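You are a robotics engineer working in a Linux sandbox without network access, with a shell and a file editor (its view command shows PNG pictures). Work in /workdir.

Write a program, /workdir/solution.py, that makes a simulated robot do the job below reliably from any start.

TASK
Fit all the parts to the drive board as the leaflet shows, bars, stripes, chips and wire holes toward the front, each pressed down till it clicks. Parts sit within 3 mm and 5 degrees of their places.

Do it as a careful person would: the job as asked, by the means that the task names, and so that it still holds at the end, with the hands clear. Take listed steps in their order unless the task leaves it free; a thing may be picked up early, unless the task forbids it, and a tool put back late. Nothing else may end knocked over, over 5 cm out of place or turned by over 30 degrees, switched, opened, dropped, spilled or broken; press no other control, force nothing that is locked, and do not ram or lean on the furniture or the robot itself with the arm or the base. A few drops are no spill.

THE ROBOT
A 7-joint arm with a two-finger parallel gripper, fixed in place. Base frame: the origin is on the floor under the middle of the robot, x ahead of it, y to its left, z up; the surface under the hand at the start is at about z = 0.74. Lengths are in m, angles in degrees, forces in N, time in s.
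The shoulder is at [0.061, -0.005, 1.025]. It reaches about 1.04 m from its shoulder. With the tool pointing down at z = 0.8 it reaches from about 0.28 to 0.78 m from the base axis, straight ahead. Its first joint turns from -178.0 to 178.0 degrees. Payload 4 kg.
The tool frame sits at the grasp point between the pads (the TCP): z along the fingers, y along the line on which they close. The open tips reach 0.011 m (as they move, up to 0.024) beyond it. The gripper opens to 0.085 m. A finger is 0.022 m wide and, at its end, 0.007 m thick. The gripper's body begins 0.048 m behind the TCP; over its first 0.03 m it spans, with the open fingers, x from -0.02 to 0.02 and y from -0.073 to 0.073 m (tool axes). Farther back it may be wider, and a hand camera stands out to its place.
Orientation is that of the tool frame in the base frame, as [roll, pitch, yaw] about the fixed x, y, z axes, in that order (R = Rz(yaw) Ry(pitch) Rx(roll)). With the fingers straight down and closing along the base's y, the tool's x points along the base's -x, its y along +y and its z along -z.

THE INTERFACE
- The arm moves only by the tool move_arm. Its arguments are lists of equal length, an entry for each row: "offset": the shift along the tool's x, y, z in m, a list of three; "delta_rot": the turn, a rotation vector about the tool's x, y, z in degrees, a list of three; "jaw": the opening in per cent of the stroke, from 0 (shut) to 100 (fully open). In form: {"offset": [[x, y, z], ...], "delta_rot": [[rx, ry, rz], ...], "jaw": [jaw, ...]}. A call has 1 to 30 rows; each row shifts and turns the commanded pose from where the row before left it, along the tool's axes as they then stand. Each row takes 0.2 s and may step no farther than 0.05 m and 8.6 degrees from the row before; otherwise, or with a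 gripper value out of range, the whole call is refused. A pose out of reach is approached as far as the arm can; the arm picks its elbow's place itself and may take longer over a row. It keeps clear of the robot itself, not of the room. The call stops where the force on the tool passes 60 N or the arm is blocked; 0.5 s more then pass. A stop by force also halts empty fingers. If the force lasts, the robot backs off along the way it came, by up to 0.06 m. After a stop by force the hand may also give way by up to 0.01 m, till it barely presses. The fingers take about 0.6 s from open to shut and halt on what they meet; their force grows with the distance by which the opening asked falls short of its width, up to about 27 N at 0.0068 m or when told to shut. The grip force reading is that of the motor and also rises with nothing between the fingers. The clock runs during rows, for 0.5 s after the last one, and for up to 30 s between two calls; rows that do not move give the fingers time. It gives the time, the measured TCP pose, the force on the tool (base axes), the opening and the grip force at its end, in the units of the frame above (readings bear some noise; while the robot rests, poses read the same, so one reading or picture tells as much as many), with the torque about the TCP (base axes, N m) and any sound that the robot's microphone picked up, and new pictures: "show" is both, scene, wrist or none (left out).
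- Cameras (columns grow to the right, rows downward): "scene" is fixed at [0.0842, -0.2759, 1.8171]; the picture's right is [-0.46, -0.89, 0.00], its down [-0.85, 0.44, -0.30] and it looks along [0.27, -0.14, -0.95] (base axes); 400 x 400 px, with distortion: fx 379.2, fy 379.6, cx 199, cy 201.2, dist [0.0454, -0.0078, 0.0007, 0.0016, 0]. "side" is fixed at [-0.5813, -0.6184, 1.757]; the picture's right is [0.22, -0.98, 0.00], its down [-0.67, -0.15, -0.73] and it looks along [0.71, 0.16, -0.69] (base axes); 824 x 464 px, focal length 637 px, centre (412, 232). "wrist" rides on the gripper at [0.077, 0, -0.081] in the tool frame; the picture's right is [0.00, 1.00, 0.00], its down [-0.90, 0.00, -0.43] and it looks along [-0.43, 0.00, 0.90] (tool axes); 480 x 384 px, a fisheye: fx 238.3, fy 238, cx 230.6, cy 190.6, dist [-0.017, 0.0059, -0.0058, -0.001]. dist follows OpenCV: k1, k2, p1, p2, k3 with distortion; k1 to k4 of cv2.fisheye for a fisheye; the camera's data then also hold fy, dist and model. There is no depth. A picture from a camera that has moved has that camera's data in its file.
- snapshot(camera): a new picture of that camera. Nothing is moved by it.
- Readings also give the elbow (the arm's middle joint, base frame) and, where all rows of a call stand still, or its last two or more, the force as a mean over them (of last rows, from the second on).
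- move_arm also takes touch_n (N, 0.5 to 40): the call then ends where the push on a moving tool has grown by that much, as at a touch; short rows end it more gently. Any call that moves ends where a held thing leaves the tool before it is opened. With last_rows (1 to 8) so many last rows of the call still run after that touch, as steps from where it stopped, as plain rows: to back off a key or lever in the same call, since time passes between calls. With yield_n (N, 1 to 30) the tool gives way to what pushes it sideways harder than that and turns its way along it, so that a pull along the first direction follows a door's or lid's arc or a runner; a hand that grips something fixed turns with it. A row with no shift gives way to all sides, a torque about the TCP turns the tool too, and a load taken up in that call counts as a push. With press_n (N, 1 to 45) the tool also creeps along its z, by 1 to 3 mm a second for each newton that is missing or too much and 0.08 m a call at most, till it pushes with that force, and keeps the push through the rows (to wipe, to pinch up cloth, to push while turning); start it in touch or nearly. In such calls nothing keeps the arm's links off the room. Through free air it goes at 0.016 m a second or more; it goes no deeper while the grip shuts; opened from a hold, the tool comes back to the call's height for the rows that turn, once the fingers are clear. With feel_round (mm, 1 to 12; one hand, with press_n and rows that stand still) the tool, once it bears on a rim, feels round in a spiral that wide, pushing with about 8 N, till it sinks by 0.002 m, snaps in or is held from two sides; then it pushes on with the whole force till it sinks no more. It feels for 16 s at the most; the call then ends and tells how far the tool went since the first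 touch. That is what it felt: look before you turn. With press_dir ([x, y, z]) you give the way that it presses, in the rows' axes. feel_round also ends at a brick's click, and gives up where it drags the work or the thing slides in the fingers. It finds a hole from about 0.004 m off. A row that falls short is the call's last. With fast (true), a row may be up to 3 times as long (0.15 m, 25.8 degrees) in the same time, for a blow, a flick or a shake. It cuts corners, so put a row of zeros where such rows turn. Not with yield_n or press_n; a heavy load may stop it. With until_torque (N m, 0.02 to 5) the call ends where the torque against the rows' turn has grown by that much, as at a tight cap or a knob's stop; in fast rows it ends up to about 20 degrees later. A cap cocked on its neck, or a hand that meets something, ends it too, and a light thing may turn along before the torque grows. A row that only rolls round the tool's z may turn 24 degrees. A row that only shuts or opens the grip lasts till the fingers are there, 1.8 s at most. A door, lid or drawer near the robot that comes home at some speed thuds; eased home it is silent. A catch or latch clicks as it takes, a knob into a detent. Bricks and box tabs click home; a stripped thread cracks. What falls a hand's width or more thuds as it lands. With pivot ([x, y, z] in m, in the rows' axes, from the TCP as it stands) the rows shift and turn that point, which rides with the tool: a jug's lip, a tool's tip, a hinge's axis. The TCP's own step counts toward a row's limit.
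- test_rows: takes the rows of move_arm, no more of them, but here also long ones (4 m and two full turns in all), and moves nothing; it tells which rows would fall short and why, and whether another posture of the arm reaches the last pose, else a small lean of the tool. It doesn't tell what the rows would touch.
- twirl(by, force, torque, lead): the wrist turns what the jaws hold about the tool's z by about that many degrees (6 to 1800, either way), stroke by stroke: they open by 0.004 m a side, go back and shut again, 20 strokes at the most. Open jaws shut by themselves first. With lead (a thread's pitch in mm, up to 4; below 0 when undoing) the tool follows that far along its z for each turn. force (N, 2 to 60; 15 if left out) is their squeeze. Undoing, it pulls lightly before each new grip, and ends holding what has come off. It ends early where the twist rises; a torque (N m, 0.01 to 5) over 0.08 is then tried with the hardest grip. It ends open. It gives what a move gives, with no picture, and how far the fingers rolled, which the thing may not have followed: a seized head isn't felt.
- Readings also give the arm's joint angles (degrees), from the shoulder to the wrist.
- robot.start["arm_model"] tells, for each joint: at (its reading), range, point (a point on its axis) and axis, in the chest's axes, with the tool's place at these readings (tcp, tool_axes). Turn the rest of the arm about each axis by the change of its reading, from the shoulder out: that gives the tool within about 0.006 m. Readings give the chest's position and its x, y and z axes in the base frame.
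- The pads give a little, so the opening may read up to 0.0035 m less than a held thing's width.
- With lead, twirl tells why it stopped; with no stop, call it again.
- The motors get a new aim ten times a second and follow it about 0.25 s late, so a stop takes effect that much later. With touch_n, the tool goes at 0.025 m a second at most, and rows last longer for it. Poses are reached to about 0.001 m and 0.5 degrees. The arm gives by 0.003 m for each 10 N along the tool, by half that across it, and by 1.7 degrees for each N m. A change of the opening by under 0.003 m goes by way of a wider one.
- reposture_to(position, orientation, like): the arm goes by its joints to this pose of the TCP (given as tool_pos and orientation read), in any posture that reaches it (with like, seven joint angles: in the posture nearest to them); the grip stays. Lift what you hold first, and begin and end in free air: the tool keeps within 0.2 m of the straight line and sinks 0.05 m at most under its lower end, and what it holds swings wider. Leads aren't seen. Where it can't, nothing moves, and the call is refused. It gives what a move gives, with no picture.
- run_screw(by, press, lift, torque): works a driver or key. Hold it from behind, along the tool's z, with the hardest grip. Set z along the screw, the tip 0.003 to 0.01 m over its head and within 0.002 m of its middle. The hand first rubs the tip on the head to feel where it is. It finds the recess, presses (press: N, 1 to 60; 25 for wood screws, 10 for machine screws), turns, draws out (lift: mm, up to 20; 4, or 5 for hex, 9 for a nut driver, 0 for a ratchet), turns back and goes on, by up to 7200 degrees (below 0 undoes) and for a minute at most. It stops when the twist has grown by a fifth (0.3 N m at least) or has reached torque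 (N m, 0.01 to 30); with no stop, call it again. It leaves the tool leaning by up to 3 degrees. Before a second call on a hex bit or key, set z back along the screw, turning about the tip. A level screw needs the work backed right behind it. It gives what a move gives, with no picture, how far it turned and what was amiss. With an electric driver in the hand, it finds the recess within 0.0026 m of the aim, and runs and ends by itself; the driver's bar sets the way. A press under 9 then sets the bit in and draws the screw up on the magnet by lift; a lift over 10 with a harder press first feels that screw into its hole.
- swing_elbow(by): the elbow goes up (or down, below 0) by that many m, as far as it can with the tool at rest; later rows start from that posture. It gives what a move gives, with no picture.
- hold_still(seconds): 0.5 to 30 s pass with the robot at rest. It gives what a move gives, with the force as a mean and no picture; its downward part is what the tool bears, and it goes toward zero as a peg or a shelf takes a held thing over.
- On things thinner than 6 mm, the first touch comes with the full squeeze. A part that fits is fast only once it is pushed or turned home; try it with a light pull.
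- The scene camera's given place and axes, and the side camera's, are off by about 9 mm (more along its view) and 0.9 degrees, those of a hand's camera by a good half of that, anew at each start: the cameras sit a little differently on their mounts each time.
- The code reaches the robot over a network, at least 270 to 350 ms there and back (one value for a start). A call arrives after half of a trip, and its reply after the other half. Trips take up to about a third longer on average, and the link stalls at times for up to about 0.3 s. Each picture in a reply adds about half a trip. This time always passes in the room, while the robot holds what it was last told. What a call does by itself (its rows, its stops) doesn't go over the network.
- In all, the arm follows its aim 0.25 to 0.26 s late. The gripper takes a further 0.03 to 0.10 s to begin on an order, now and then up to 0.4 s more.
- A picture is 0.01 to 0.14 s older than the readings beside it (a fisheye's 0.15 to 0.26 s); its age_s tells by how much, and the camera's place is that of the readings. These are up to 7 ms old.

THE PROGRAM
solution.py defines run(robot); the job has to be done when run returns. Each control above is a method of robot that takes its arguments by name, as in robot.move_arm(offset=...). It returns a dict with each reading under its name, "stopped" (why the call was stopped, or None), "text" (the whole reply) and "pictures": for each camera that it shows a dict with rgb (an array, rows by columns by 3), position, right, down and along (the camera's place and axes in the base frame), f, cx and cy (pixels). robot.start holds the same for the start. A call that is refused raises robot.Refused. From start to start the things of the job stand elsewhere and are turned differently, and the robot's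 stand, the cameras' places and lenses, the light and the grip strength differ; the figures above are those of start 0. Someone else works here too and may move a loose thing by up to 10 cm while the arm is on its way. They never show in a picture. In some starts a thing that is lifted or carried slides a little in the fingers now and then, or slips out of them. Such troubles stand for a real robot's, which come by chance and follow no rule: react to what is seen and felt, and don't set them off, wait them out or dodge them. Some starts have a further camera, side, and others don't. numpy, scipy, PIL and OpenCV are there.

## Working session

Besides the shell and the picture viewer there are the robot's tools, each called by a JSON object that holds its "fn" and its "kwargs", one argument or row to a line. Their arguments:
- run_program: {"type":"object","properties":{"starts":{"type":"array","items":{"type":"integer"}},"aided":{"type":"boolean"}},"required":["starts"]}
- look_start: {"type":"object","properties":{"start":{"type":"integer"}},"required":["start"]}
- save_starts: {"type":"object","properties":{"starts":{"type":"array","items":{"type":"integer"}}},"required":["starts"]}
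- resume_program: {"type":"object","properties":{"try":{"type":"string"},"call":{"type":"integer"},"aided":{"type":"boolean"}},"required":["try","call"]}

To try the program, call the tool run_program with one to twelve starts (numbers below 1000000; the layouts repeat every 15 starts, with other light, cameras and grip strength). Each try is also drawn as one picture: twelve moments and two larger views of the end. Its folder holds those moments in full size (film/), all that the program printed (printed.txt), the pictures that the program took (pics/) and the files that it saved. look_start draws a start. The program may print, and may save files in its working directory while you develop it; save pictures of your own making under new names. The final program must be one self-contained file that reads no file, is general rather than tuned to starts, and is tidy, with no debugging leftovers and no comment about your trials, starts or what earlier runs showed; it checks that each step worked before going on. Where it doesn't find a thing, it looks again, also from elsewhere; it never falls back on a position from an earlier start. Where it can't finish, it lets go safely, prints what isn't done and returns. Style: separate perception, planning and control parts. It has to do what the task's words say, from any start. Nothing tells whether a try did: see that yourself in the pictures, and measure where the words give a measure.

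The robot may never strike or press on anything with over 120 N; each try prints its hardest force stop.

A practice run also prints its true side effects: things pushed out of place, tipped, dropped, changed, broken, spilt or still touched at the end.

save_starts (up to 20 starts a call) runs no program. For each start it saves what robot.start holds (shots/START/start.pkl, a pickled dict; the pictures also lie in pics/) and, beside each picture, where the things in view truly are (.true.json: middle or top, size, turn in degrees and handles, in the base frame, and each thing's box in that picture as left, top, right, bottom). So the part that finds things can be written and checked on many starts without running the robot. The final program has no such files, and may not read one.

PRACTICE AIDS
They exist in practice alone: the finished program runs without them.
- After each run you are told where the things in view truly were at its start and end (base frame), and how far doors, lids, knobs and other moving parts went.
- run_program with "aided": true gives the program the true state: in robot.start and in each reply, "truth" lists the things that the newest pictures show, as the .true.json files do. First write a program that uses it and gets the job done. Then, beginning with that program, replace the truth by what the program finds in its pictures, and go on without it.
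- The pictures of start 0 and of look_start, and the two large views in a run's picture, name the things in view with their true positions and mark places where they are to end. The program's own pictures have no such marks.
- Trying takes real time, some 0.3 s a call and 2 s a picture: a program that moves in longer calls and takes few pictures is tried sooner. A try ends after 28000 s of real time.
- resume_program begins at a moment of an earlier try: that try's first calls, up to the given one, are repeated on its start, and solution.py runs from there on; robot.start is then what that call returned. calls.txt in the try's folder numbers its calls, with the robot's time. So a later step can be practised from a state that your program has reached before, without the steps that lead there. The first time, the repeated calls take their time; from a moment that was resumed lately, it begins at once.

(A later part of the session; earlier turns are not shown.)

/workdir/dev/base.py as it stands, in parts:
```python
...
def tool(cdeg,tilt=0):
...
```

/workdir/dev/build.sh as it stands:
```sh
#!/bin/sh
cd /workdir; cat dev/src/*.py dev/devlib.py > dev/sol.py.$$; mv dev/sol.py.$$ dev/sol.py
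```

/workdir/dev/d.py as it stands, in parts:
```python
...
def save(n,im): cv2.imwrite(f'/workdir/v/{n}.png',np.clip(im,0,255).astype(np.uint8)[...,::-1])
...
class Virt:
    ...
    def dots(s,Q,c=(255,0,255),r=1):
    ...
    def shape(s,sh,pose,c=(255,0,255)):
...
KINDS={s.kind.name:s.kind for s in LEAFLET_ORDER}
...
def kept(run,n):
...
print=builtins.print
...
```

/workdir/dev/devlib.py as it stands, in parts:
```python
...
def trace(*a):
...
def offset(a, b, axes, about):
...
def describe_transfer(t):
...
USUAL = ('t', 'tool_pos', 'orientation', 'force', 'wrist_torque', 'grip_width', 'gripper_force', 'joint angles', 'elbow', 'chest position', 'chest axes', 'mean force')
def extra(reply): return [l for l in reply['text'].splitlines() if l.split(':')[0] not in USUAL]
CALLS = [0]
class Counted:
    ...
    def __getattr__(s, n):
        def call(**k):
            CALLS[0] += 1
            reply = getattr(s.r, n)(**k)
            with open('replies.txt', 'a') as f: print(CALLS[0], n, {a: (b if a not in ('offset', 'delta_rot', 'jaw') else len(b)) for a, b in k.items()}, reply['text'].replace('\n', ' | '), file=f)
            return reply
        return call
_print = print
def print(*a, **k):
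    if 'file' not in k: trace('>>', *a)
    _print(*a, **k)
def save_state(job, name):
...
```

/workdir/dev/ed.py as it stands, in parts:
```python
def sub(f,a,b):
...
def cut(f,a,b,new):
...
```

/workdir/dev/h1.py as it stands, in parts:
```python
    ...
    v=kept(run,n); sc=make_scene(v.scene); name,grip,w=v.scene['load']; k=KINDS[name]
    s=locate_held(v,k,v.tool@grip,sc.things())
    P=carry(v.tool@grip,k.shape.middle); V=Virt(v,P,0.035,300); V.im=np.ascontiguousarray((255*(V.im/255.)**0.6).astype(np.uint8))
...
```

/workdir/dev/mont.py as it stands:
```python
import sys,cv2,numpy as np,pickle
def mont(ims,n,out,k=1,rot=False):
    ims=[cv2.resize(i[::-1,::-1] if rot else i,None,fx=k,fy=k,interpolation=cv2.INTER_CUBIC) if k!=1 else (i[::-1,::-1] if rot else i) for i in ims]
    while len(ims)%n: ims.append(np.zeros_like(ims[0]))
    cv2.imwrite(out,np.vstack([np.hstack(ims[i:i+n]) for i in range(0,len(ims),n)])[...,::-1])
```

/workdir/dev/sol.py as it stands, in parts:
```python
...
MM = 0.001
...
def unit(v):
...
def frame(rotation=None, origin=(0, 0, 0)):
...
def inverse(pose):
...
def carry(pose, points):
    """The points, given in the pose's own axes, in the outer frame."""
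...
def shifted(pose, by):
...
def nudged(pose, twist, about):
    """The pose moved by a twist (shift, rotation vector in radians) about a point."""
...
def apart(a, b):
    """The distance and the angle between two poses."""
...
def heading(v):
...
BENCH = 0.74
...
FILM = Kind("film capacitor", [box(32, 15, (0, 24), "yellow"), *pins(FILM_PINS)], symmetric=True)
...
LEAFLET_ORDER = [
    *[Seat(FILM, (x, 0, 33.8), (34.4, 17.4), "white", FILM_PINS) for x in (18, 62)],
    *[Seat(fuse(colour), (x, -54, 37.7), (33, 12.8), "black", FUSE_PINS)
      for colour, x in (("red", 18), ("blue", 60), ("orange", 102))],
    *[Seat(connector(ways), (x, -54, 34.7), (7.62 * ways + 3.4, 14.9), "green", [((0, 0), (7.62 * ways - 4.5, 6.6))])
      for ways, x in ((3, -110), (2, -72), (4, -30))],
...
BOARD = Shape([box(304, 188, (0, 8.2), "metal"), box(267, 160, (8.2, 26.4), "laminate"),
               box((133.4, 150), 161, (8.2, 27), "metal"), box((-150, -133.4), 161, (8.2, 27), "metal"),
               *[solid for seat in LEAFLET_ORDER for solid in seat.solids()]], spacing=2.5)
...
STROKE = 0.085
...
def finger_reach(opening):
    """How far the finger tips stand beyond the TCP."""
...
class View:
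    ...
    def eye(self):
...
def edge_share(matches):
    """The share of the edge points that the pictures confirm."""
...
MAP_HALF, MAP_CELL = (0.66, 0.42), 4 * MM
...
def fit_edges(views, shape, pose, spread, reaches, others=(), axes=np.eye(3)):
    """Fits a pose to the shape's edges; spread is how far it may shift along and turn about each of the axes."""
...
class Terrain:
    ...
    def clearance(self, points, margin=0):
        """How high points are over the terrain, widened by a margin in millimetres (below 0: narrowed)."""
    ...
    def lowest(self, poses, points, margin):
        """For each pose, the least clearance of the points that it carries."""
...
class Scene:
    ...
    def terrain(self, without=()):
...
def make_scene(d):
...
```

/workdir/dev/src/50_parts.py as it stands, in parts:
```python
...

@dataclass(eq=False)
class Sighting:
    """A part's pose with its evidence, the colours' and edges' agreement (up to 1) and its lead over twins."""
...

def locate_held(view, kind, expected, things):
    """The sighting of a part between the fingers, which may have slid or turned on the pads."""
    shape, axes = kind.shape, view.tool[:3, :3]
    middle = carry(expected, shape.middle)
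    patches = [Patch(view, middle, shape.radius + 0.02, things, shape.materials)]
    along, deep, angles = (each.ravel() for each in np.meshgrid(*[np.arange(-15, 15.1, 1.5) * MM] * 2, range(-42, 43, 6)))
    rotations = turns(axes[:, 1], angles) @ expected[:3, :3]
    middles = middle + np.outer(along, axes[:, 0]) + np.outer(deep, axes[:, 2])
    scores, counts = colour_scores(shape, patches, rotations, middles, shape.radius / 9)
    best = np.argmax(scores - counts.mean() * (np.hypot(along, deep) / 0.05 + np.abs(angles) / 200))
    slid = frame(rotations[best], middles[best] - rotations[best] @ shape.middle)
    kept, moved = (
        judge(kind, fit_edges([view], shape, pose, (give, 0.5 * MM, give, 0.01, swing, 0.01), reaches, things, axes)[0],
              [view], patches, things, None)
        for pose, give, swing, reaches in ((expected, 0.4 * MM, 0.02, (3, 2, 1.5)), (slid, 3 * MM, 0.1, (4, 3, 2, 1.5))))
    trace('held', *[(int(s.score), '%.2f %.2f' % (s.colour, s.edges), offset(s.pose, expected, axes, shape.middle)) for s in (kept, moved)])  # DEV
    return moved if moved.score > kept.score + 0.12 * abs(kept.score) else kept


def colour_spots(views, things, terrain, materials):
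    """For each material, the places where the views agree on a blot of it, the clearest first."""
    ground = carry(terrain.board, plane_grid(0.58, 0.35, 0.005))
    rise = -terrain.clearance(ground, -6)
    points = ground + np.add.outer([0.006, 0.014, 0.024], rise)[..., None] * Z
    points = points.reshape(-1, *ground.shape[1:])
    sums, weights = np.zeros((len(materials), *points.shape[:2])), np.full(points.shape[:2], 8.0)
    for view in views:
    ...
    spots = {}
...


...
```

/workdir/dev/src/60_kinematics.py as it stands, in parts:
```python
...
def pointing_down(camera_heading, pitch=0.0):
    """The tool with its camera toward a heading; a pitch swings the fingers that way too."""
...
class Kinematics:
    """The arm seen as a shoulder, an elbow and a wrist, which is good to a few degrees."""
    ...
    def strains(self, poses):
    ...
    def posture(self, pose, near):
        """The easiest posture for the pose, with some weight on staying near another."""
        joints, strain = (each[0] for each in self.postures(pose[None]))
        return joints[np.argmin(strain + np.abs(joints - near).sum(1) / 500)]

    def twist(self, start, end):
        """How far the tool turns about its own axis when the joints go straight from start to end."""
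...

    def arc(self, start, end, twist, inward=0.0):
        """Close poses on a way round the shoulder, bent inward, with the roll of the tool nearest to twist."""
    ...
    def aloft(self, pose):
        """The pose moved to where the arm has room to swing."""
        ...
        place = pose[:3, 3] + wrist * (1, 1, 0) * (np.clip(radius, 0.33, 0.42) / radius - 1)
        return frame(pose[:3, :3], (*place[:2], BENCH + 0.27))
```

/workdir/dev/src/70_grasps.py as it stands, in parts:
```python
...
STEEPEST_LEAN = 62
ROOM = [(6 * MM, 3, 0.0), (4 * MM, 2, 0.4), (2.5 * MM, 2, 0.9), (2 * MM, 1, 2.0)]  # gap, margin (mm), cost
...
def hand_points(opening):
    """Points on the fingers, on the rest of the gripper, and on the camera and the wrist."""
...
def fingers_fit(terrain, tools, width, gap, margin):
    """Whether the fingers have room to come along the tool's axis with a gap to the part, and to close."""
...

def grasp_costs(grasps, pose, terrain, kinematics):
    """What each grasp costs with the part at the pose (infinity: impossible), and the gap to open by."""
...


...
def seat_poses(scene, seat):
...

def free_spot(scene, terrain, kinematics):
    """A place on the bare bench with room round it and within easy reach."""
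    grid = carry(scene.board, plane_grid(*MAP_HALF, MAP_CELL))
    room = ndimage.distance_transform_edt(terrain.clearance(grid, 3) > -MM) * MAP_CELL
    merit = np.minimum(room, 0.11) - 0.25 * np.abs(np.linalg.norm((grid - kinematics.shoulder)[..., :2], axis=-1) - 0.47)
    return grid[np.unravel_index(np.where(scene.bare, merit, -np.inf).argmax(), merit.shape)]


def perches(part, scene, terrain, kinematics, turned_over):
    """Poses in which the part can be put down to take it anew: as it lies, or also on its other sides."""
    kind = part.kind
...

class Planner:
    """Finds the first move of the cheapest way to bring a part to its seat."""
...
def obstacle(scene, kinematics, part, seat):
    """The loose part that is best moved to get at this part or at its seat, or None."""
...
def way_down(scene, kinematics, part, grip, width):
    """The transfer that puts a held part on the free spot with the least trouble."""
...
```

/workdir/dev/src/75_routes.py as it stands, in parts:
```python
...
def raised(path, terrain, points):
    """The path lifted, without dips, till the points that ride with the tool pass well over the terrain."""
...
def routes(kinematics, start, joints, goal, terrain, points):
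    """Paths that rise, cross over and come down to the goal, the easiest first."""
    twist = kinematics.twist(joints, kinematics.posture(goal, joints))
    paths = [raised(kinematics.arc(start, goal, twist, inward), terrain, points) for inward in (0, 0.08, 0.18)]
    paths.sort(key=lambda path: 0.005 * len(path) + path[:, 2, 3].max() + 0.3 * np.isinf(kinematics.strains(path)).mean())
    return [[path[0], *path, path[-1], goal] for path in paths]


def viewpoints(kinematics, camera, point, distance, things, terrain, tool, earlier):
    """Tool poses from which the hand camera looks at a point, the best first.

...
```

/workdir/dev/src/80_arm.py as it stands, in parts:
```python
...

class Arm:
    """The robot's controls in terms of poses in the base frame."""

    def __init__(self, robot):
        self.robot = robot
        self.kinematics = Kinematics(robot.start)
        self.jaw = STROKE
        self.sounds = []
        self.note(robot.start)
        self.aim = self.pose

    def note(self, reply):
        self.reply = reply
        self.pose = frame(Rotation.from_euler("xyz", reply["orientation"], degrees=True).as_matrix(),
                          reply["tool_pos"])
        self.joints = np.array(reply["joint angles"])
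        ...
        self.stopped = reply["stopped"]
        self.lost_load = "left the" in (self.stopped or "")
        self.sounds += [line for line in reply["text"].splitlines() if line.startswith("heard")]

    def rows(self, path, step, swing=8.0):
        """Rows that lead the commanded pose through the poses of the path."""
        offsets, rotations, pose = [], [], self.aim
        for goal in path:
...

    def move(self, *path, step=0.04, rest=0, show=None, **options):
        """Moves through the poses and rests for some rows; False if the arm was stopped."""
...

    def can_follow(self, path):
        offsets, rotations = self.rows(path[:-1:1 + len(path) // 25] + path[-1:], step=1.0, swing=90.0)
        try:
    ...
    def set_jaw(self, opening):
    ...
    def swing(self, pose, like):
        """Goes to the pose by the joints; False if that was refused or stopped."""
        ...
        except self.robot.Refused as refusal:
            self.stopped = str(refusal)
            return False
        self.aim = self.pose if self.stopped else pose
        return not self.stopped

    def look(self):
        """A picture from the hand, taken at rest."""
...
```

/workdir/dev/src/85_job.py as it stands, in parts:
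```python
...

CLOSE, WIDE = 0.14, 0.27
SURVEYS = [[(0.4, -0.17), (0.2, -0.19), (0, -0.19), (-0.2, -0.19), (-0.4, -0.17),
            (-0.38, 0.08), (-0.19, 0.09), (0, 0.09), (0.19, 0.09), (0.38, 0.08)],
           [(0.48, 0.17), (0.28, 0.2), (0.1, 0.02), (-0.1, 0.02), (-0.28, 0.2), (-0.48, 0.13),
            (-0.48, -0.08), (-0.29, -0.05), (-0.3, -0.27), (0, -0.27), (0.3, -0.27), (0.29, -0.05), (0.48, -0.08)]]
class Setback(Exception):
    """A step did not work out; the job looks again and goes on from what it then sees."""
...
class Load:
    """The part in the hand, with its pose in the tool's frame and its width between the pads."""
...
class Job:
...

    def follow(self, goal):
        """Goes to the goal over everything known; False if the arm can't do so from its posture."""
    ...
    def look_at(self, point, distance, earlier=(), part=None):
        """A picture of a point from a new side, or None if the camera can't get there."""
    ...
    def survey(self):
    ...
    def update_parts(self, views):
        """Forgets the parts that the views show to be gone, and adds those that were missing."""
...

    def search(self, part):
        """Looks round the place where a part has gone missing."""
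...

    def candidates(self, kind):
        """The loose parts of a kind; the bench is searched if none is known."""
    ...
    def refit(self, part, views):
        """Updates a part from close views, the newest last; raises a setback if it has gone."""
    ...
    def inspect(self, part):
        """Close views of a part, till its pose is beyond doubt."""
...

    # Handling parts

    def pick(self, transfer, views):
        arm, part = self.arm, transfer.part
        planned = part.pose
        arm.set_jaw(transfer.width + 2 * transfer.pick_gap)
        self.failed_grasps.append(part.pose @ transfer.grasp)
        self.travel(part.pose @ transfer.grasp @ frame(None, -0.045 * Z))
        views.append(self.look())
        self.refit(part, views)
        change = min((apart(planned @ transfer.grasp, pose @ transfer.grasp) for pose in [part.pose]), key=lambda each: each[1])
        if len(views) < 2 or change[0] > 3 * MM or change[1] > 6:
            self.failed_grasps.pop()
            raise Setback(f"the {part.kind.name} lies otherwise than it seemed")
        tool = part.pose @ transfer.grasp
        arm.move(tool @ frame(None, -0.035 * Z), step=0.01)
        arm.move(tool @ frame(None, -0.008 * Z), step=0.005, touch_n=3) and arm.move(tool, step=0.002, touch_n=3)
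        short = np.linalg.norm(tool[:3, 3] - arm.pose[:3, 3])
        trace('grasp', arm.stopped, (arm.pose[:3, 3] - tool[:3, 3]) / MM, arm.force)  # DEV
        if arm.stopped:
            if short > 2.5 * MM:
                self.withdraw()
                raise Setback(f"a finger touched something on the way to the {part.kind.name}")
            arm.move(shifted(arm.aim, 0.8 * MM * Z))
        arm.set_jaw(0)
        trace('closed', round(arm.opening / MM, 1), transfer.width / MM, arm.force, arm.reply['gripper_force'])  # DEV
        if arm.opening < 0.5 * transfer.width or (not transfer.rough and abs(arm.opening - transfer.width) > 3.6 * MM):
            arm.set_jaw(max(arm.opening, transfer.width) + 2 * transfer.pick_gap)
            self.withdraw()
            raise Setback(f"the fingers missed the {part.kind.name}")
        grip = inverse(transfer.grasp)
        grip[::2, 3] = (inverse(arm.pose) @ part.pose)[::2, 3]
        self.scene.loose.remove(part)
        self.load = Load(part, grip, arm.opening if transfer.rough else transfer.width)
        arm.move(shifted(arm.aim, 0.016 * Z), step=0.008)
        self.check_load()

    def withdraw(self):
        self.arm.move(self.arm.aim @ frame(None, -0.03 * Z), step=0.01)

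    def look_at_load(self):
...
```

View /workdir/v/h1.png

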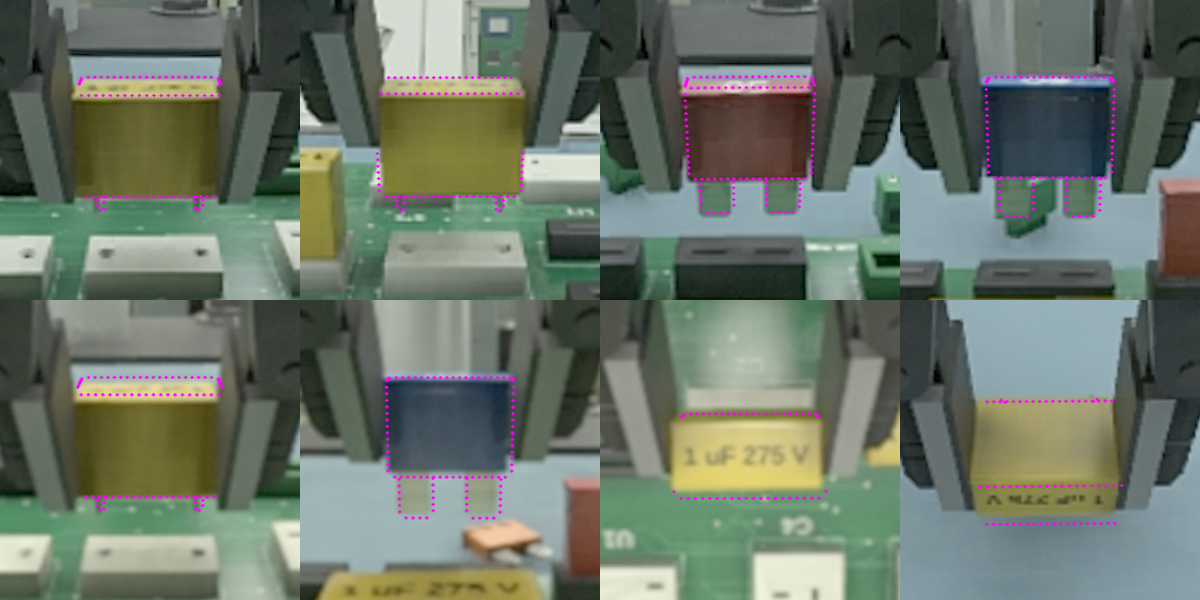

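```bash
cd /workdir/dev; cat > h2.py <<'EOF'
from d import *
ims=[]
for run,n in [('012_start7',18),('012_start7',17),('012_start12',18)]:
    v=kept(run,n); sc=make_scene(v.scene)
    if v.scene['load']: name,grip,w=v.scene['load']; k=KINDS[name]; pose=v.tool@grip; print(grip[:3,3]/MM)
    else: k=FILM; pose=min((p.pose for p in sc.loose if p.kind is k),key=lambda p:np.linalg.norm(p[:3,3]-v.eye))
    P=carry(pose,k.shape.middle); V=Virt(v,P,0.026,400)
    ims.append(V.dots(carry(pose,k.shape.corners),r=2).im)
save('h1',np.hstack(ims))
EOF
python3 h2.py 2>&1 | tail -5
```

```text
[-13.719   0.     19.3  ]
[-12.204   0.     19.44 ]
```

View /workdir/v/h1.png

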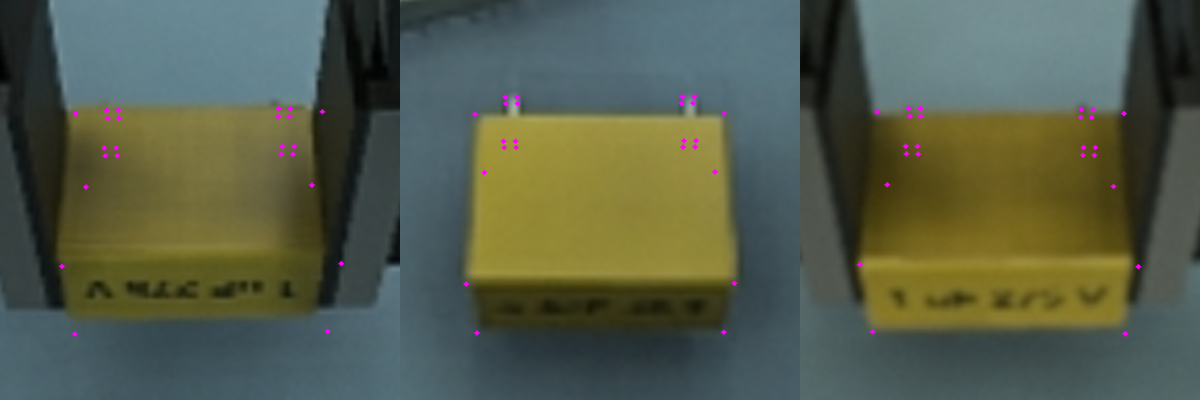

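```bash
cd /workdir; python3 - <<'EOF'
import sys; sys.path.insert(0,'dev')
from ed import *

# ---------- perception
cut('50_parts.py','def locate_held(','def colour_spots(','''def locate_held(view, kind, expected, things):
    """The pose of a part between the fingers, which may have slid or turned there, and the share of its edges seen.

    One picture tells little along the line of sight, so that way the part is taken to be where it was.
    """
    shape, closing = kind.shape, view.tool[:3, 1]
    middle = carry(expected, shape.middle)
    across = unit(np.cross(closing, middle - view.eye))
    axes = np.stack([across, closing, np.cross(across, closing)], 1)

    def fitted(shift, angle):
        pose = nudged(expected, np.r_[shift * MM * across, np.radians(angle) * closing], middle)
        pose, found = fit_edges([view], shape, pose, (1.5 * MM, MM, 0.2 * MM, 0.005, 0.02, 0.005), (4, 2.5, 1.5), things, axes)
        return edge_share(found) - abs(shift) / 80 - abs(angle) / 200, pose, edge_share(found)

    best = fitted(0, 0)
    if best[0] < 0.7:
        best = max((fitted(shift, angle) for shift in range(-12, 13, 3) for angle in range(-24, 25, 8)), key=lambda fit: fit[0])
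    trace('held', '%.2f' % best[2], offset(best[1], expected, axes, shape.middle))  # DEV
    return best[1:]


''')

# ---------- planning
cut('70_grasps.py','def grasp_costs(','@dataclass\nclass Transfer','''def room_costs(terrain, tools, width):
    """What the lack of room round the hand costs at each tool pose (infinity: none), and the gap to open by."""
    costs, gaps = np.full(len(tools), np.inf), np.zeros(len(tools))
    _, gripper, wrist = hand_points(round(width + 2 * ROOM[0][0], 3))
    index = np.arange(len(tools))
    for gap, margin, cost in ROOM:
        fits = fingers_fit(terrain, tools[index], width, gap, margin)
        clear = index[fits]
        clear = clear[terrain.lowest(tools[clear], wrist, 14) > 8 * MM]
        clear = clear[terrain.lowest(tools[clear], gripper, 6) > 5 * MM]
        costs[clear], gaps[clear] = cost, gap
        index = index[~fits]
    return costs, gaps


def grasp_costs(grasps, pose, terrain, kinematics):
    """What each grasp costs with the part at the pose (infinity: impossible), and the gap to open by."""
    costs, gaps = np.full(len(grasps.poses), np.inf), np.zeros(len(grasps.poses))
    _, skew, down = (pose[2, :3] @ grasps.poses[:, :3, :3]).T
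    lean = np.degrees(np.arccos(np.clip(-down, -1, 1)))
    index = np.flatnonzero((lean < STEEPEST_LEAN) & (np.abs(skew) < 0.8))
    _, first, family = np.unique(grasps.families[index], return_index=True, return_inverse=True)
    strain = np.full(len(costs), np.inf)
    strain[index] = kinematics.strains(pose @ grasps.poses[index[first]])[family]
    for width in np.unique(grasps.widths[index]):
        index = np.flatnonzero(np.isfinite(strain) & (grasps.widths == width))
        costs[index], gaps[index] = room_costs(terrain, pose @ grasps.poses[index], width)
    return costs + 0.6 * strain + 0.7 * (lean / 60) ** 2 + 3 * skew ** 2, gaps


''')
cut('70_grasps.py','    room = ndimage.distance_transform_edt(terrain','def perches(','''    room = ndimage.distance_transform_edt(terrain.clearance(grid, 3) > -MM) * MAP_CELL
    room = np.minimum(room, ndimage.distance_transform_edt(scene.bare) * MAP_CELL + 0.06)
    merit = np.minimum(room, 0.11) - 0.25 * np.abs(np.linalg.norm((grid - kinematics.shoulder)[..., :2], axis=-1) - 0.47)
    return grid[np.unravel_index(np.where(scene.bare, merit, -np.inf).argmax(), merit.shape)]


''')
cut('75_routes.py','    twist = kinematics.twist(','def viewpoints(','''    twist = kinematics.twist(joints, kinematics.posture(goal, joints))
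    for roll in (twist, twist - np.copysign(360, twist)):
        paths = [raised(kinematics.arc(start, goal, roll, inward), terrain, points) for inward in (0, 0.08, 0.18)]
        paths.sort(key=lambda path: 0.005 * len(path) + path[:, 2, 3].max() + 0.3 * np.isinf(kinematics.strains(path)).mean())
        yield from ([path[0], *path, path[-1], goal] for path in paths)


''')
sub('60_kinematics.py','np.abs(joints - near).sum(1) / 500','np.abs(joints - near).sum(1) / 1500')
sub('60_kinematics.py','''    def twist(self, start, end):''','''    @staticmethod
    def twisted(joints):
        """Whether the wrist or the shoulder is bent the wrong way round."""
        return abs(joints[4]) > 110 or abs(joints[2]) > 110

    def twist(self, start, end):''')

# ---------- arm
cut('80_arm.py','class Arm:','    def note(','''class Arm:
    """The robot's controls in terms of poses in the base frame.

    The aim is the commanded pose, and the bias is how far off it the tool has lately come to rest.
    """

    def __init__(self, robot):
        self.robot = robot
        self.kinematics = Kinematics(robot.start)
        self.jaw = STROKE
        self.sounds = []
        self.note(robot.start)
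        self.aim, self.bias = self.pose, np.zeros(3)

''')
sub('80_arm.py','''        self.lost_load = "left the" in (self.stopped or "")
        self.sounds += [line for line in reply["text"].splitlines() if line.startswith("heard")]
''','''        self.sounds += [line for line in reply["text"].splitlines() if line.startswith("heard")]

    def heard(self, *words):
        return any(word in sound for word in words for sound in self.sounds)
''')
cut('80_arm.py','    def move(','    def can_follow(','''    def move(self, *path, step=0.04, rest=0, **options):
        """Moves through the poses and rests for some rows; False if the arm was stopped or fell short."""
        offsets, rotations = (rows + [[0, 0, 0]] * rest for rows in self.rows(path, step))
        for first in range(0, len(offsets), 30):
            chunk = slice(first, first + 30)
            self.note(self.robot.move_arm(offset=offsets[chunk], delta_rot=rotations[chunk],
                                          jaw=[100 * self.jaw / STROKE] * len(offsets[chunk]), **options))
            if self.stopped:
                break
        goal = path[-1] if path else self.aim
        distance, angle = apart(goal, self.pose)
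        if self.stopped or distance > 0.012 or angle > 4:
            self.aim, self.bias = self.pose, np.zeros(3)
            return False
        if path:
            trust = np.clip(apart(self.aim, goal)[0] / 0.03, 0.6, 1)
            self.aim, self.bias = goal, trust * (self.pose - goal)[:3, 3] + (1 - trust) * self.bias
        return True

    def steer(self, goal, step, touch=None):
        """A short straight move that allows for the bias; with a touch, False where something pushes back so hard."""
        goal = shifted(goal, -self.bias)
        arrived = self.move(goal, step=step, **({"touch_n": touch} if touch else {}))
        if not arrived and apart(goal, self.pose)[1] < 1:
            self.aim = frame(goal[:3, :3], self.pose[:3, 3])
        return arrived

    def shift(self, by, step, **options):
        return self.move(shifted(self.aim, by), step=step, **options)

    def press(self, newtons, **options):
        """Pushes straight down with a force."""
        self.move(rest=3, press_n=newtons, press_dir=(-self.aim[2, :3]).tolist(), **options)
        self.aim, self.bias = self.pose, np.zeros(3)

    def relax(self):
        """Backs off till the tool barely presses."""
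        for _ in range(3):
            self.move(rest=2)
            if self.force[2] < 2.0:
                break
            self.shift(Z * self.force[2] * 0.35 * MM, 0.004)

    def raise_elbow(self):
        self.note(self.robot.swing_elbow(by=0.3))

''')
sub('80_arm.py','''        self.aim = self.pose if self.stopped else pose
''','''        self.aim, self.bias = self.pose if self.stopped else pose, np.zeros(3)
''')
sub('80_arm.py','''            self.stopped = str(refusal)
''','''            self.stopped = str(refusal)
            trace('swing refused', self.stopped, self.joints, like)  # DEV
''')
sub('80_arm.py','path[:-1:1 + len(path) // 25] + path[-1:]','path[:-2:1 + len(path) // 24] + path[-2:]')

# ---------- job
cut('85_job.py','    def follow(self, goal):','    def look(self):','''    def follow(self, goal, onward=None):
        """Goes to the goal over everything known; False if the arm's posture lets it not get there, or not onward."""
        points = np.vstack(hand_points(round(self.arm.opening, 3)))
        if self.load:
            points = np.vstack([points, carry(self.load.grip, self.load.part.kind.shape.corners)])
        for path in routes(self.kinematics, self.arm.aim, self.arm.joints, goal, self.scene.terrain(), points):
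            if self.arm.can_follow(path + [goal if onward is None else onward]):
                arrived = self.arm.move(*path[:-1]) and self.arm.move(goal, step=0.02)
                self.check_load()
                if not arrived:
                    raise Setback(f"the arm was stopped on its way ({self.arm.stopped})")
                return True
        return False

    def unwind(self, goal):
        """Brings the arm, high over the bench, into the best posture for the goal."""
        kinematics, arm = self.kinematics, self.arm
        trace('unwind', arm.joints, getattr(arm, 'tested', '')[:160])  # DEV
        if not self.follow(kinematics.aloft(arm.aim)):
            arm.shift(max(BENCH + 0.2 - arm.aim[2, 3], 0) * Z, 0.02)
        best = kinematics.posture(goal, arm.joints)
        for pose in kinematics.turning_poses(goal, arm.aim):
            swung = arm.swing(pose, kinematics.posture(pose, best))
            self.check_load()
            if swung:
                break

    def travel(self, goal, onward=None):
        arm = self.arm
        if abs(arm.joints[2]) > 65:
            arm.raise_elbow()
        if (self.kinematics.twisted(arm.joints) and not self.load) or not self.follow(goal, onward):
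            self.unwind(goal)
            if not self.follow(goal, onward):
                raise Setback("the arm finds no way to its goal")

    def check_load(self):
        if self.load and self.arm.opening < 0.5 * self.load.width:
            load, self.load = self.load, None
            load.part.pose = self.arm.pose @ load.grip
            trace('lost', self.arm.stopped, self.arm.sounds[-2:], self.arm.pose[:3, 3], self.arm.opening / MM)  # DEV
            self.search(load.part)
            raise Setback(f"the {load.part.kind.name} slipped out of the fingers")

''')
sub('60_kinematics.py','''        return frame(pose[:3, :3], (*place[:2], BENCH + 0.27))
''','''        return frame(pose[:3, :3], (*place[:2], BENCH + 0.27))

    def turning_poses(self, goal, start):
        """Poses aloft in which the arm may change its posture on the way to a goal."""
        poses = [goal]
        for pose, pitch in itertools.product((goal, start), (20, 50, 0)):
            poses.append(frame(pointing_down(heading(pose[:3, 3] - self.shoulder), pitch), pose[:3, 3]))
        return [self.aloft(pose) for pose in poses]
''')
cut('85_job.py','    def search(self, part):','    def candidates(','''    def look_round(self, point):
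        """Brings the knowledge of the parts near a point up to date."""
        views = []
        for _ in range(3):
            views += filter(None, [self.look_at(np.array([*point[:2], BENCH + 0.02]), 0.23, views)])
        self.update_parts(views)

    def search(self, part):
        """Looks round the place where a part has gone missing."""
        if part in self.scene.loose:
            self.scene.loose.remove(part)
        self.look_round(part.middle)

''')
cut('85_job.py','    # Handling parts',None,'''    # Handling parts

    def reach_for(self, transfer, views):
        """Brings the open fingers round the part, after a last look from just above it."""
        arm, part = self.arm, transfer.part
        planned = part.pose @ transfer.grasp
        arm.set_jaw(transfer.width + 2 * transfer.pick_gap)
        self.failed_grasps.append(planned)
        self.travel(planned @ frame(None, -0.048 * Z), planned)
        views.append(self.look())
        self.refit(part, views)
        tool = part.pose @ transfer.grasp
        distance, angle = apart(planned, tool)
        if distance > 3 * MM or angle > 6:
            self.failed_grasps.pop()
            raise Setback(f"the {part.kind.name} lies otherwise than it seemed")
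        arm.steer(tool @ frame(None, -0.036 * Z), 0.006)
        for depth, step in ((0.02, 0.005), (0.008, 0.004), (0, 0.002)):
            if not arm.steer(tool @ frame(None, -depth * Z), step, touch=3):
                break
        trace('grasp', bool(arm.stopped), (arm.pose[:3, 3] - tool[:3, 3]) / MM @ tool[:3, :3], arm.force)  # DEV
        if apart(tool, arm.pose)[0] > 3.5 * MM:
            self.withdraw()
            self.look_round(part.middle)
            raise Setback(f"a finger touched something on the way to the {part.kind.name}")
        if arm.stopped:
            arm.shift(0.8 * MM * Z, 0.002)

    def pick(self, transfer, views):
        arm, part = self.arm, transfer.part
        self.reach_for(transfer, views)
        arm.set_jaw(0)
        trace('closed', round(arm.opening / MM, 1), transfer.width / MM, arm.force, arm.reply['gripper_force'])  # DEV
        if arm.opening < 0.5 * transfer.width or (not transfer.rough and abs(arm.opening - transfer.width) > 3.6 * MM):
            arm.set_jaw(max(arm.opening, transfer.width) + 2 * transfer.pick_gap)
            self.withdraw()
            raise Setback(f"the fingers missed the {part.kind.name}")
        grip = inverse(transfer.grasp)
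        grip[::2, 3] = (inverse(arm.pose) @ part.pose)[::2, 3]
        self.scene.loose.remove(part)
        self.load = Load(part, grip, arm.opening if transfer.rough else transfer.width)
        arm.shift(0.016 * Z, 0.006)
        trace('lifted', round(arm.opening / MM, 1), arm.force, extra(arm.reply)[1:])  # DEV
        self.check_load()

    def withdraw(self):
        self.arm.shift(-0.03 * self.arm.aim[:3, 2], 0.01)

    def look_at_load(self):
        """Measures the part's place in the fingers anew, and returns the picture."""
        load, view = self.load, self.look()
        self.check_load()
        pose, share = locate_held(view, load.part.kind, view.tool @ load.grip, self.scene.things())
        if share > 0.5:
            load.grip = inverse(view.tool) @ pose
        return view

    def release(self, gap):
        """Lets go of the part, which is then a loose one."""
        load, self.load = self.load, None
        self.arm.relax()
        load.part.pose = self.arm.pose @ load.grip
        self.scene.loose.append(load.part)
        self.arm.set_jaw(self.arm.opening + 2 * gap)

    def put_down(self, transfer):
        arm, load = self.arm, self.load
        tool = transfer.goal @ inverse(load.grip)
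        self.travel(shifted(tool, 0.03 * Z), tool)
        if not transfer.rough:
            self.look_at_load()
        tool = transfer.goal @ inverse(load.grip)
        for height, step in ((0.016, 0.005), (0.004, 0.004), (-0.008, 0.0012)):
            if not arm.steer(shifted(tool, height * Z), step, touch=2):
                break
        trace('put', bool(arm.stopped), (arm.pose[:3, 3] - tool[:3, 3]) / MM, arm.force)  # DEV
        self.check_load()
        self.release(transfer.drop_gap)
        self.withdraw()
        self.failed_grasps.clear()

    def line_up(self, transfer, seat):
        """Brings the pins just over their holes; returns the tool's pose with the part seated, and the gap to open by."""
        arm, load, kind = self.arm, self.load, seat.kind
        tool = transfer.goal @ inverse(load.grip)
        self.travel(shifted(tool, (kind.pin_length + 0.016) * Z), tool)
        view = self.look_at_load()
        things = [*self.scene.parts(), (kind.shape, view.tool @ load.grip)]
        board = fit_edges([view], BOARD, self.scene.board, (MM, MM, 0.2 * MM, 0.001, 0.001, 0.003), (3, 2, 1.5), things)[0]
        trace('board seen', offset(board, self.scene.board, np.eye(3), seat.pose[:3, 3]))  # DEV
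        planned, tool, gap = tool, board @ inverse(self.scene.board) @ transfer.goal @ inverse(load.grip), transfer.drop_gap
        distance, angle = apart(planned, tool)
        if distance > 3.5 * MM or angle > 6:
            (cost,), (gap,) = room_costs(self.scene.terrain(), tool[None], load.width)
            if np.isinf(cost + self.kinematics.strains([tool])[0]):
                raise Setback(f"the {kind.name} has slid too far in the fingers")
        for height in (0.009, 0.003):
            arm.steer(shifted(tool, (kind.pin_length + height) * Z), 0.004, touch=4)
        return tool, gap

    def insert(self, transfer, seat):
        """Sets the held part into its socket and presses it till it clicks."""
        arm, kind = self.arm, seat.kind
        for spiral in (3, 5, 6):
            tool, gap = self.line_up(transfer, seat)
            arm.sounds.clear()
            arm.steer(tool, 0.0015, touch=4)
            trace('down', bool(arm.stopped), (arm.pose[:3, 3] - tool[:3, 3]) / MM, arm.force, arm.sounds)  # DEV
            if not arm.heard(*CLICKS):
                arm.press(18, feel_round=spiral)
                trace('pressed', (arm.stopped or '')[:50], (arm.pose[:3, 3] - tool[:3, 3]) / MM, arm.force, arm.sounds, extra(arm.reply)[1:])  # DEV
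            self.check_load()
            sunk = arm.pose[2, 3] - tool[2, 3] < 0.45 * kind.pin_length
            if sunk and not arm.heard(*CLICKS):
                arm.press(25)
                trace('pressed more', (arm.pose[:3, 3] - tool[:3, 3]) / MM, arm.force, arm.sounds)  # DEV
            if sunk or arm.heard(*CLICKS):
                self.release(gap)
                arm.shift(0.03 * Z, 0.006)
                trace('left', arm.force, arm.sounds)  # DEV
                return
            arm.shift(0.012 * Z, 0.006)
        raise Setback(f"the {kind.name} does not go into its socket")

    def press_home(self, seat):
        """Presses on the top of a part that stands in its socket, with the fingers shut."""
        arm = self.arm
        top = carry(self.scene.board @ seat.pose, (0, 0, seat.kind.height))
        tool = pressing_pose(self.scene, self.kinematics, top)
        arm.set_jaw(0)
        self.travel(shifted(tool, (seat.kind.pin_length + 0.012) * Z), tool)
        arm.steer(shifted(tool, -0.003 * Z), 0.002, touch=4)
        arm.press(22)
        trace('home', (arm.pose[:3, 3] - tool[:3, 3]) / MM, arm.force, arm.sounds)  # DEV
        arm.shift(0.025 * Z, 0.006)

    def confirm(self, part, seat):
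        """Makes sure that a part just let go of has clicked into its seat."""
        if not self.arm.heard(*CLICKS) or self.arm.heard("pop"):
            self.inspect(part)
            aside, above, angle = seat_error(self.scene, seat, part.pose)
            trace('unsure', aside / MM, above / MM, angle)  # DEV
            if aside > 3 * MM or angle > 12:
                raise Setback(f"the {part.kind.name} has not stayed in its socket")
            self.press_home(seat)
        self.scene.loose.remove(part)
        self.scene.fitted.append(seat)

    def put_aside(self):
        """Empties the hand on a free spot."""
        load = self.load
        load.part.pose = self.arm.pose @ load.grip
        self.put_down(way_down(self.scene, self.kinematics, load.part, load.grip, load.width))

    def next_transfer(self, seat):
        """The next move toward filling a seat, with the close views of the part to be moved."""
        parts = self.candidates(seat.kind)
        if not parts:
            raise Setback(f"no {seat.kind.name} is to be found")
        part = parts[0]
        if len(parts) > 1:
            part = min(parts, key=lambda each: Planner(self.scene, self.kinematics, each, seat, self.failed_grasps).best().cost)
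        views = self.inspect(part)
        transfer = Planner(self.scene, self.kinematics, part, seat, self.failed_grasps).best()
        if np.isinf(transfer.cost):
            other = obstacle(self.scene, self.kinematics, part, seat)
            if other is None:
                raise Setback(f"there is no way to take the {part.kind.name}")
            views = self.inspect(other)
            transfer = Planner(self.scene, self.kinematics, other, seat, self.failed_grasps).aside()
            if np.isinf(transfer.cost):
                raise Setback(f"the {other.kind.name} can't be moved out of the way")
        trace('plan', describe_transfer(transfer))  # DEV
        return transfer, views

    def fit(self, seat):
        """Brings a part to its seat, with as many moves and new tries as that takes, up to a limit."""
        self.failed_grasps.clear()
        for _ in range(MOVES_PER_PART):
            try:
                if self.load:
                    self.put_aside()
                transfer, views = self.next_transfer(seat)
                self.pick(transfer, views)
                if not transfer.final:
                    self.put_down(transfer)
                    continue
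                self.insert(transfer, seat)
                self.confirm(transfer.part, seat)
                return
            except Setback as setback:
                print(f"Setback: {setback}.")
''')
sub('85_job.py','CLOSE, WIDE = 0.14, 0.27\n','CLOSE, WIDE = 0.14, 0.27\nMOVES_PER_PART = 10\nCLICKS = ("snap", "click")\n')
sub('70_grasps.py','def free_spot(','''def seat_error(scene, seat, pose):
    """How far a part's underside is beside and above its seat, and by how much the part is turned."""
    errors = [inverse(goal) @ pose for goal in seat_poses(scene, seat)]
    return min(((np.hypot(*error[:2, 3]), error[2, 3], apart(error, np.eye(4))[1]) for error in errors), key=lambda each: each[2])


def pressing_pose(scene, kinematics, top):
    """The easiest pose of the tool with the tips of the shut fingers on a point."""
    tools = np.array([frame(pointing_down(around), top + finger_reach(0) * Z) for around in range(0, 360, 15)])
    room = scene.terrain().lowest(shifted_all(tools, 8 * MM * Z), np.vstack(hand_points(0)), 3)
    return tools[np.argmin(np.minimum(kinematics.strains(tools), 50) - np.minimum(room, 5 * MM) / MM)]


def free_spot(''')
sub('70_grasps.py','shifted_all(tools, 8 * MM * Z)','frame(None, 8 * MM * Z) @ tools')
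EOF
cat > dev/x4.py <<'EOF'

def run(robot):
    global JOB
    JOB = job = Job(Counted(robot))
    job.survey()
    for n, seat in enumerate(LEAFLET_ORDER):
        save_state(job, 'state%02d.pkl' % n)
        trace('=====', n, seat.kind.name, 'cpu %.0f' % time.process_time())
        try:
            job.fit(seat)
        except Exception:
            import traceback; trace('CRASH', traceback.format_exc(limit=-4))
        if seat not in job.scene.fitted: trace('NOT DONE', seat.kind.name)
    save_state(job, 'state19.pkl'); trace('===== end')
    if job.load: job.put_aside()
    views = []
    for x in (-0.07, 0.07):
        for k in range(2): views += filter(None, [job.look_at(carry(job.scene.board, (x, 0, 0.05)), 0.2, views[-1:])])
    job.travel(job.kinematics.aloft(job.arm.aim))
    _print('fitted', len(job.scene.fitted))
EOF
python3 - <<'EOF'
s=open('/workdir/dev/devlib.py').read()
s=s.replace("""    if 'file' not in k: trace('>>', *a)
    _print(*a, **k)""","""    if 'file' not in k: trace('>>', *a)
    else: _print(*a, **k)""")
s=s.replace("""            reply = getattr(s.r, n)(**k)
""","""            try: reply = getattr(s.r, n)(**k)
            except s.Refused as e:
                with open('replies.txt', 'a') as f: print(CALLS[0], n, 'REFUSED', e, file=f)
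                raise
""")
s=s.replace("reply['text'].replace('\\n', ' | ')","' | '.join(l for l in reply['text'].splitlines() if not l.startswith(('chest', 'elbow', 'joints allow')))")
s=s.replace("if l.split(':')[0] not in USUAL]","if l.split(':')[0] not in USUAL and not l.startswith('stopped in')]")
open('/workdir/dev/devlib.py','w').write(s)
EOF
sh dev/mk.sh dev/x4.py; cd dev; sed -i 's/    s=locate_held(v,k,v.tool@grip,sc.things())/    t=time.time(); pose,_=locate_held(v,k,v.tool@grip,sc.things()); print(round(time.time()-t,2))/; s/V.shape(k.shape,v.tool@grip).im); print.*/V.shape(k.shape,pose).im)/' h1.py; python3 h1.py 2>&1 | tail -20 | cut -c1-200
```

```text
held 0.82 [0.516 1.13  0.247][ 0.086 -0.435 -0.186]
0.02
held 0.73 [-0.026 -0.555 -0.006][-0.07   5.879  0.217]
0.77
held 0.81 [0.802 0.726 0.12 ][ 0.13  -1.853 -0.217]
0.02
held 0.82 [ 0.002  0.971 -0.038][0.016 1.342 0.163]
0.01
held 0.67 [1.188 1.113 0.123][ 0.252 -0.602 -0.337]
0.72
held 0.80 [-1.14   0.813 -0.018][ 0.108 -0.256 -0.135]
0.01
held 0.73 [-1.507  0.038  0.011][-0.024  1.107 -0.255]
0.63
held 0.69 [-1.314  1.833  0.199][0.063 2.936 0.056]
0.63
```

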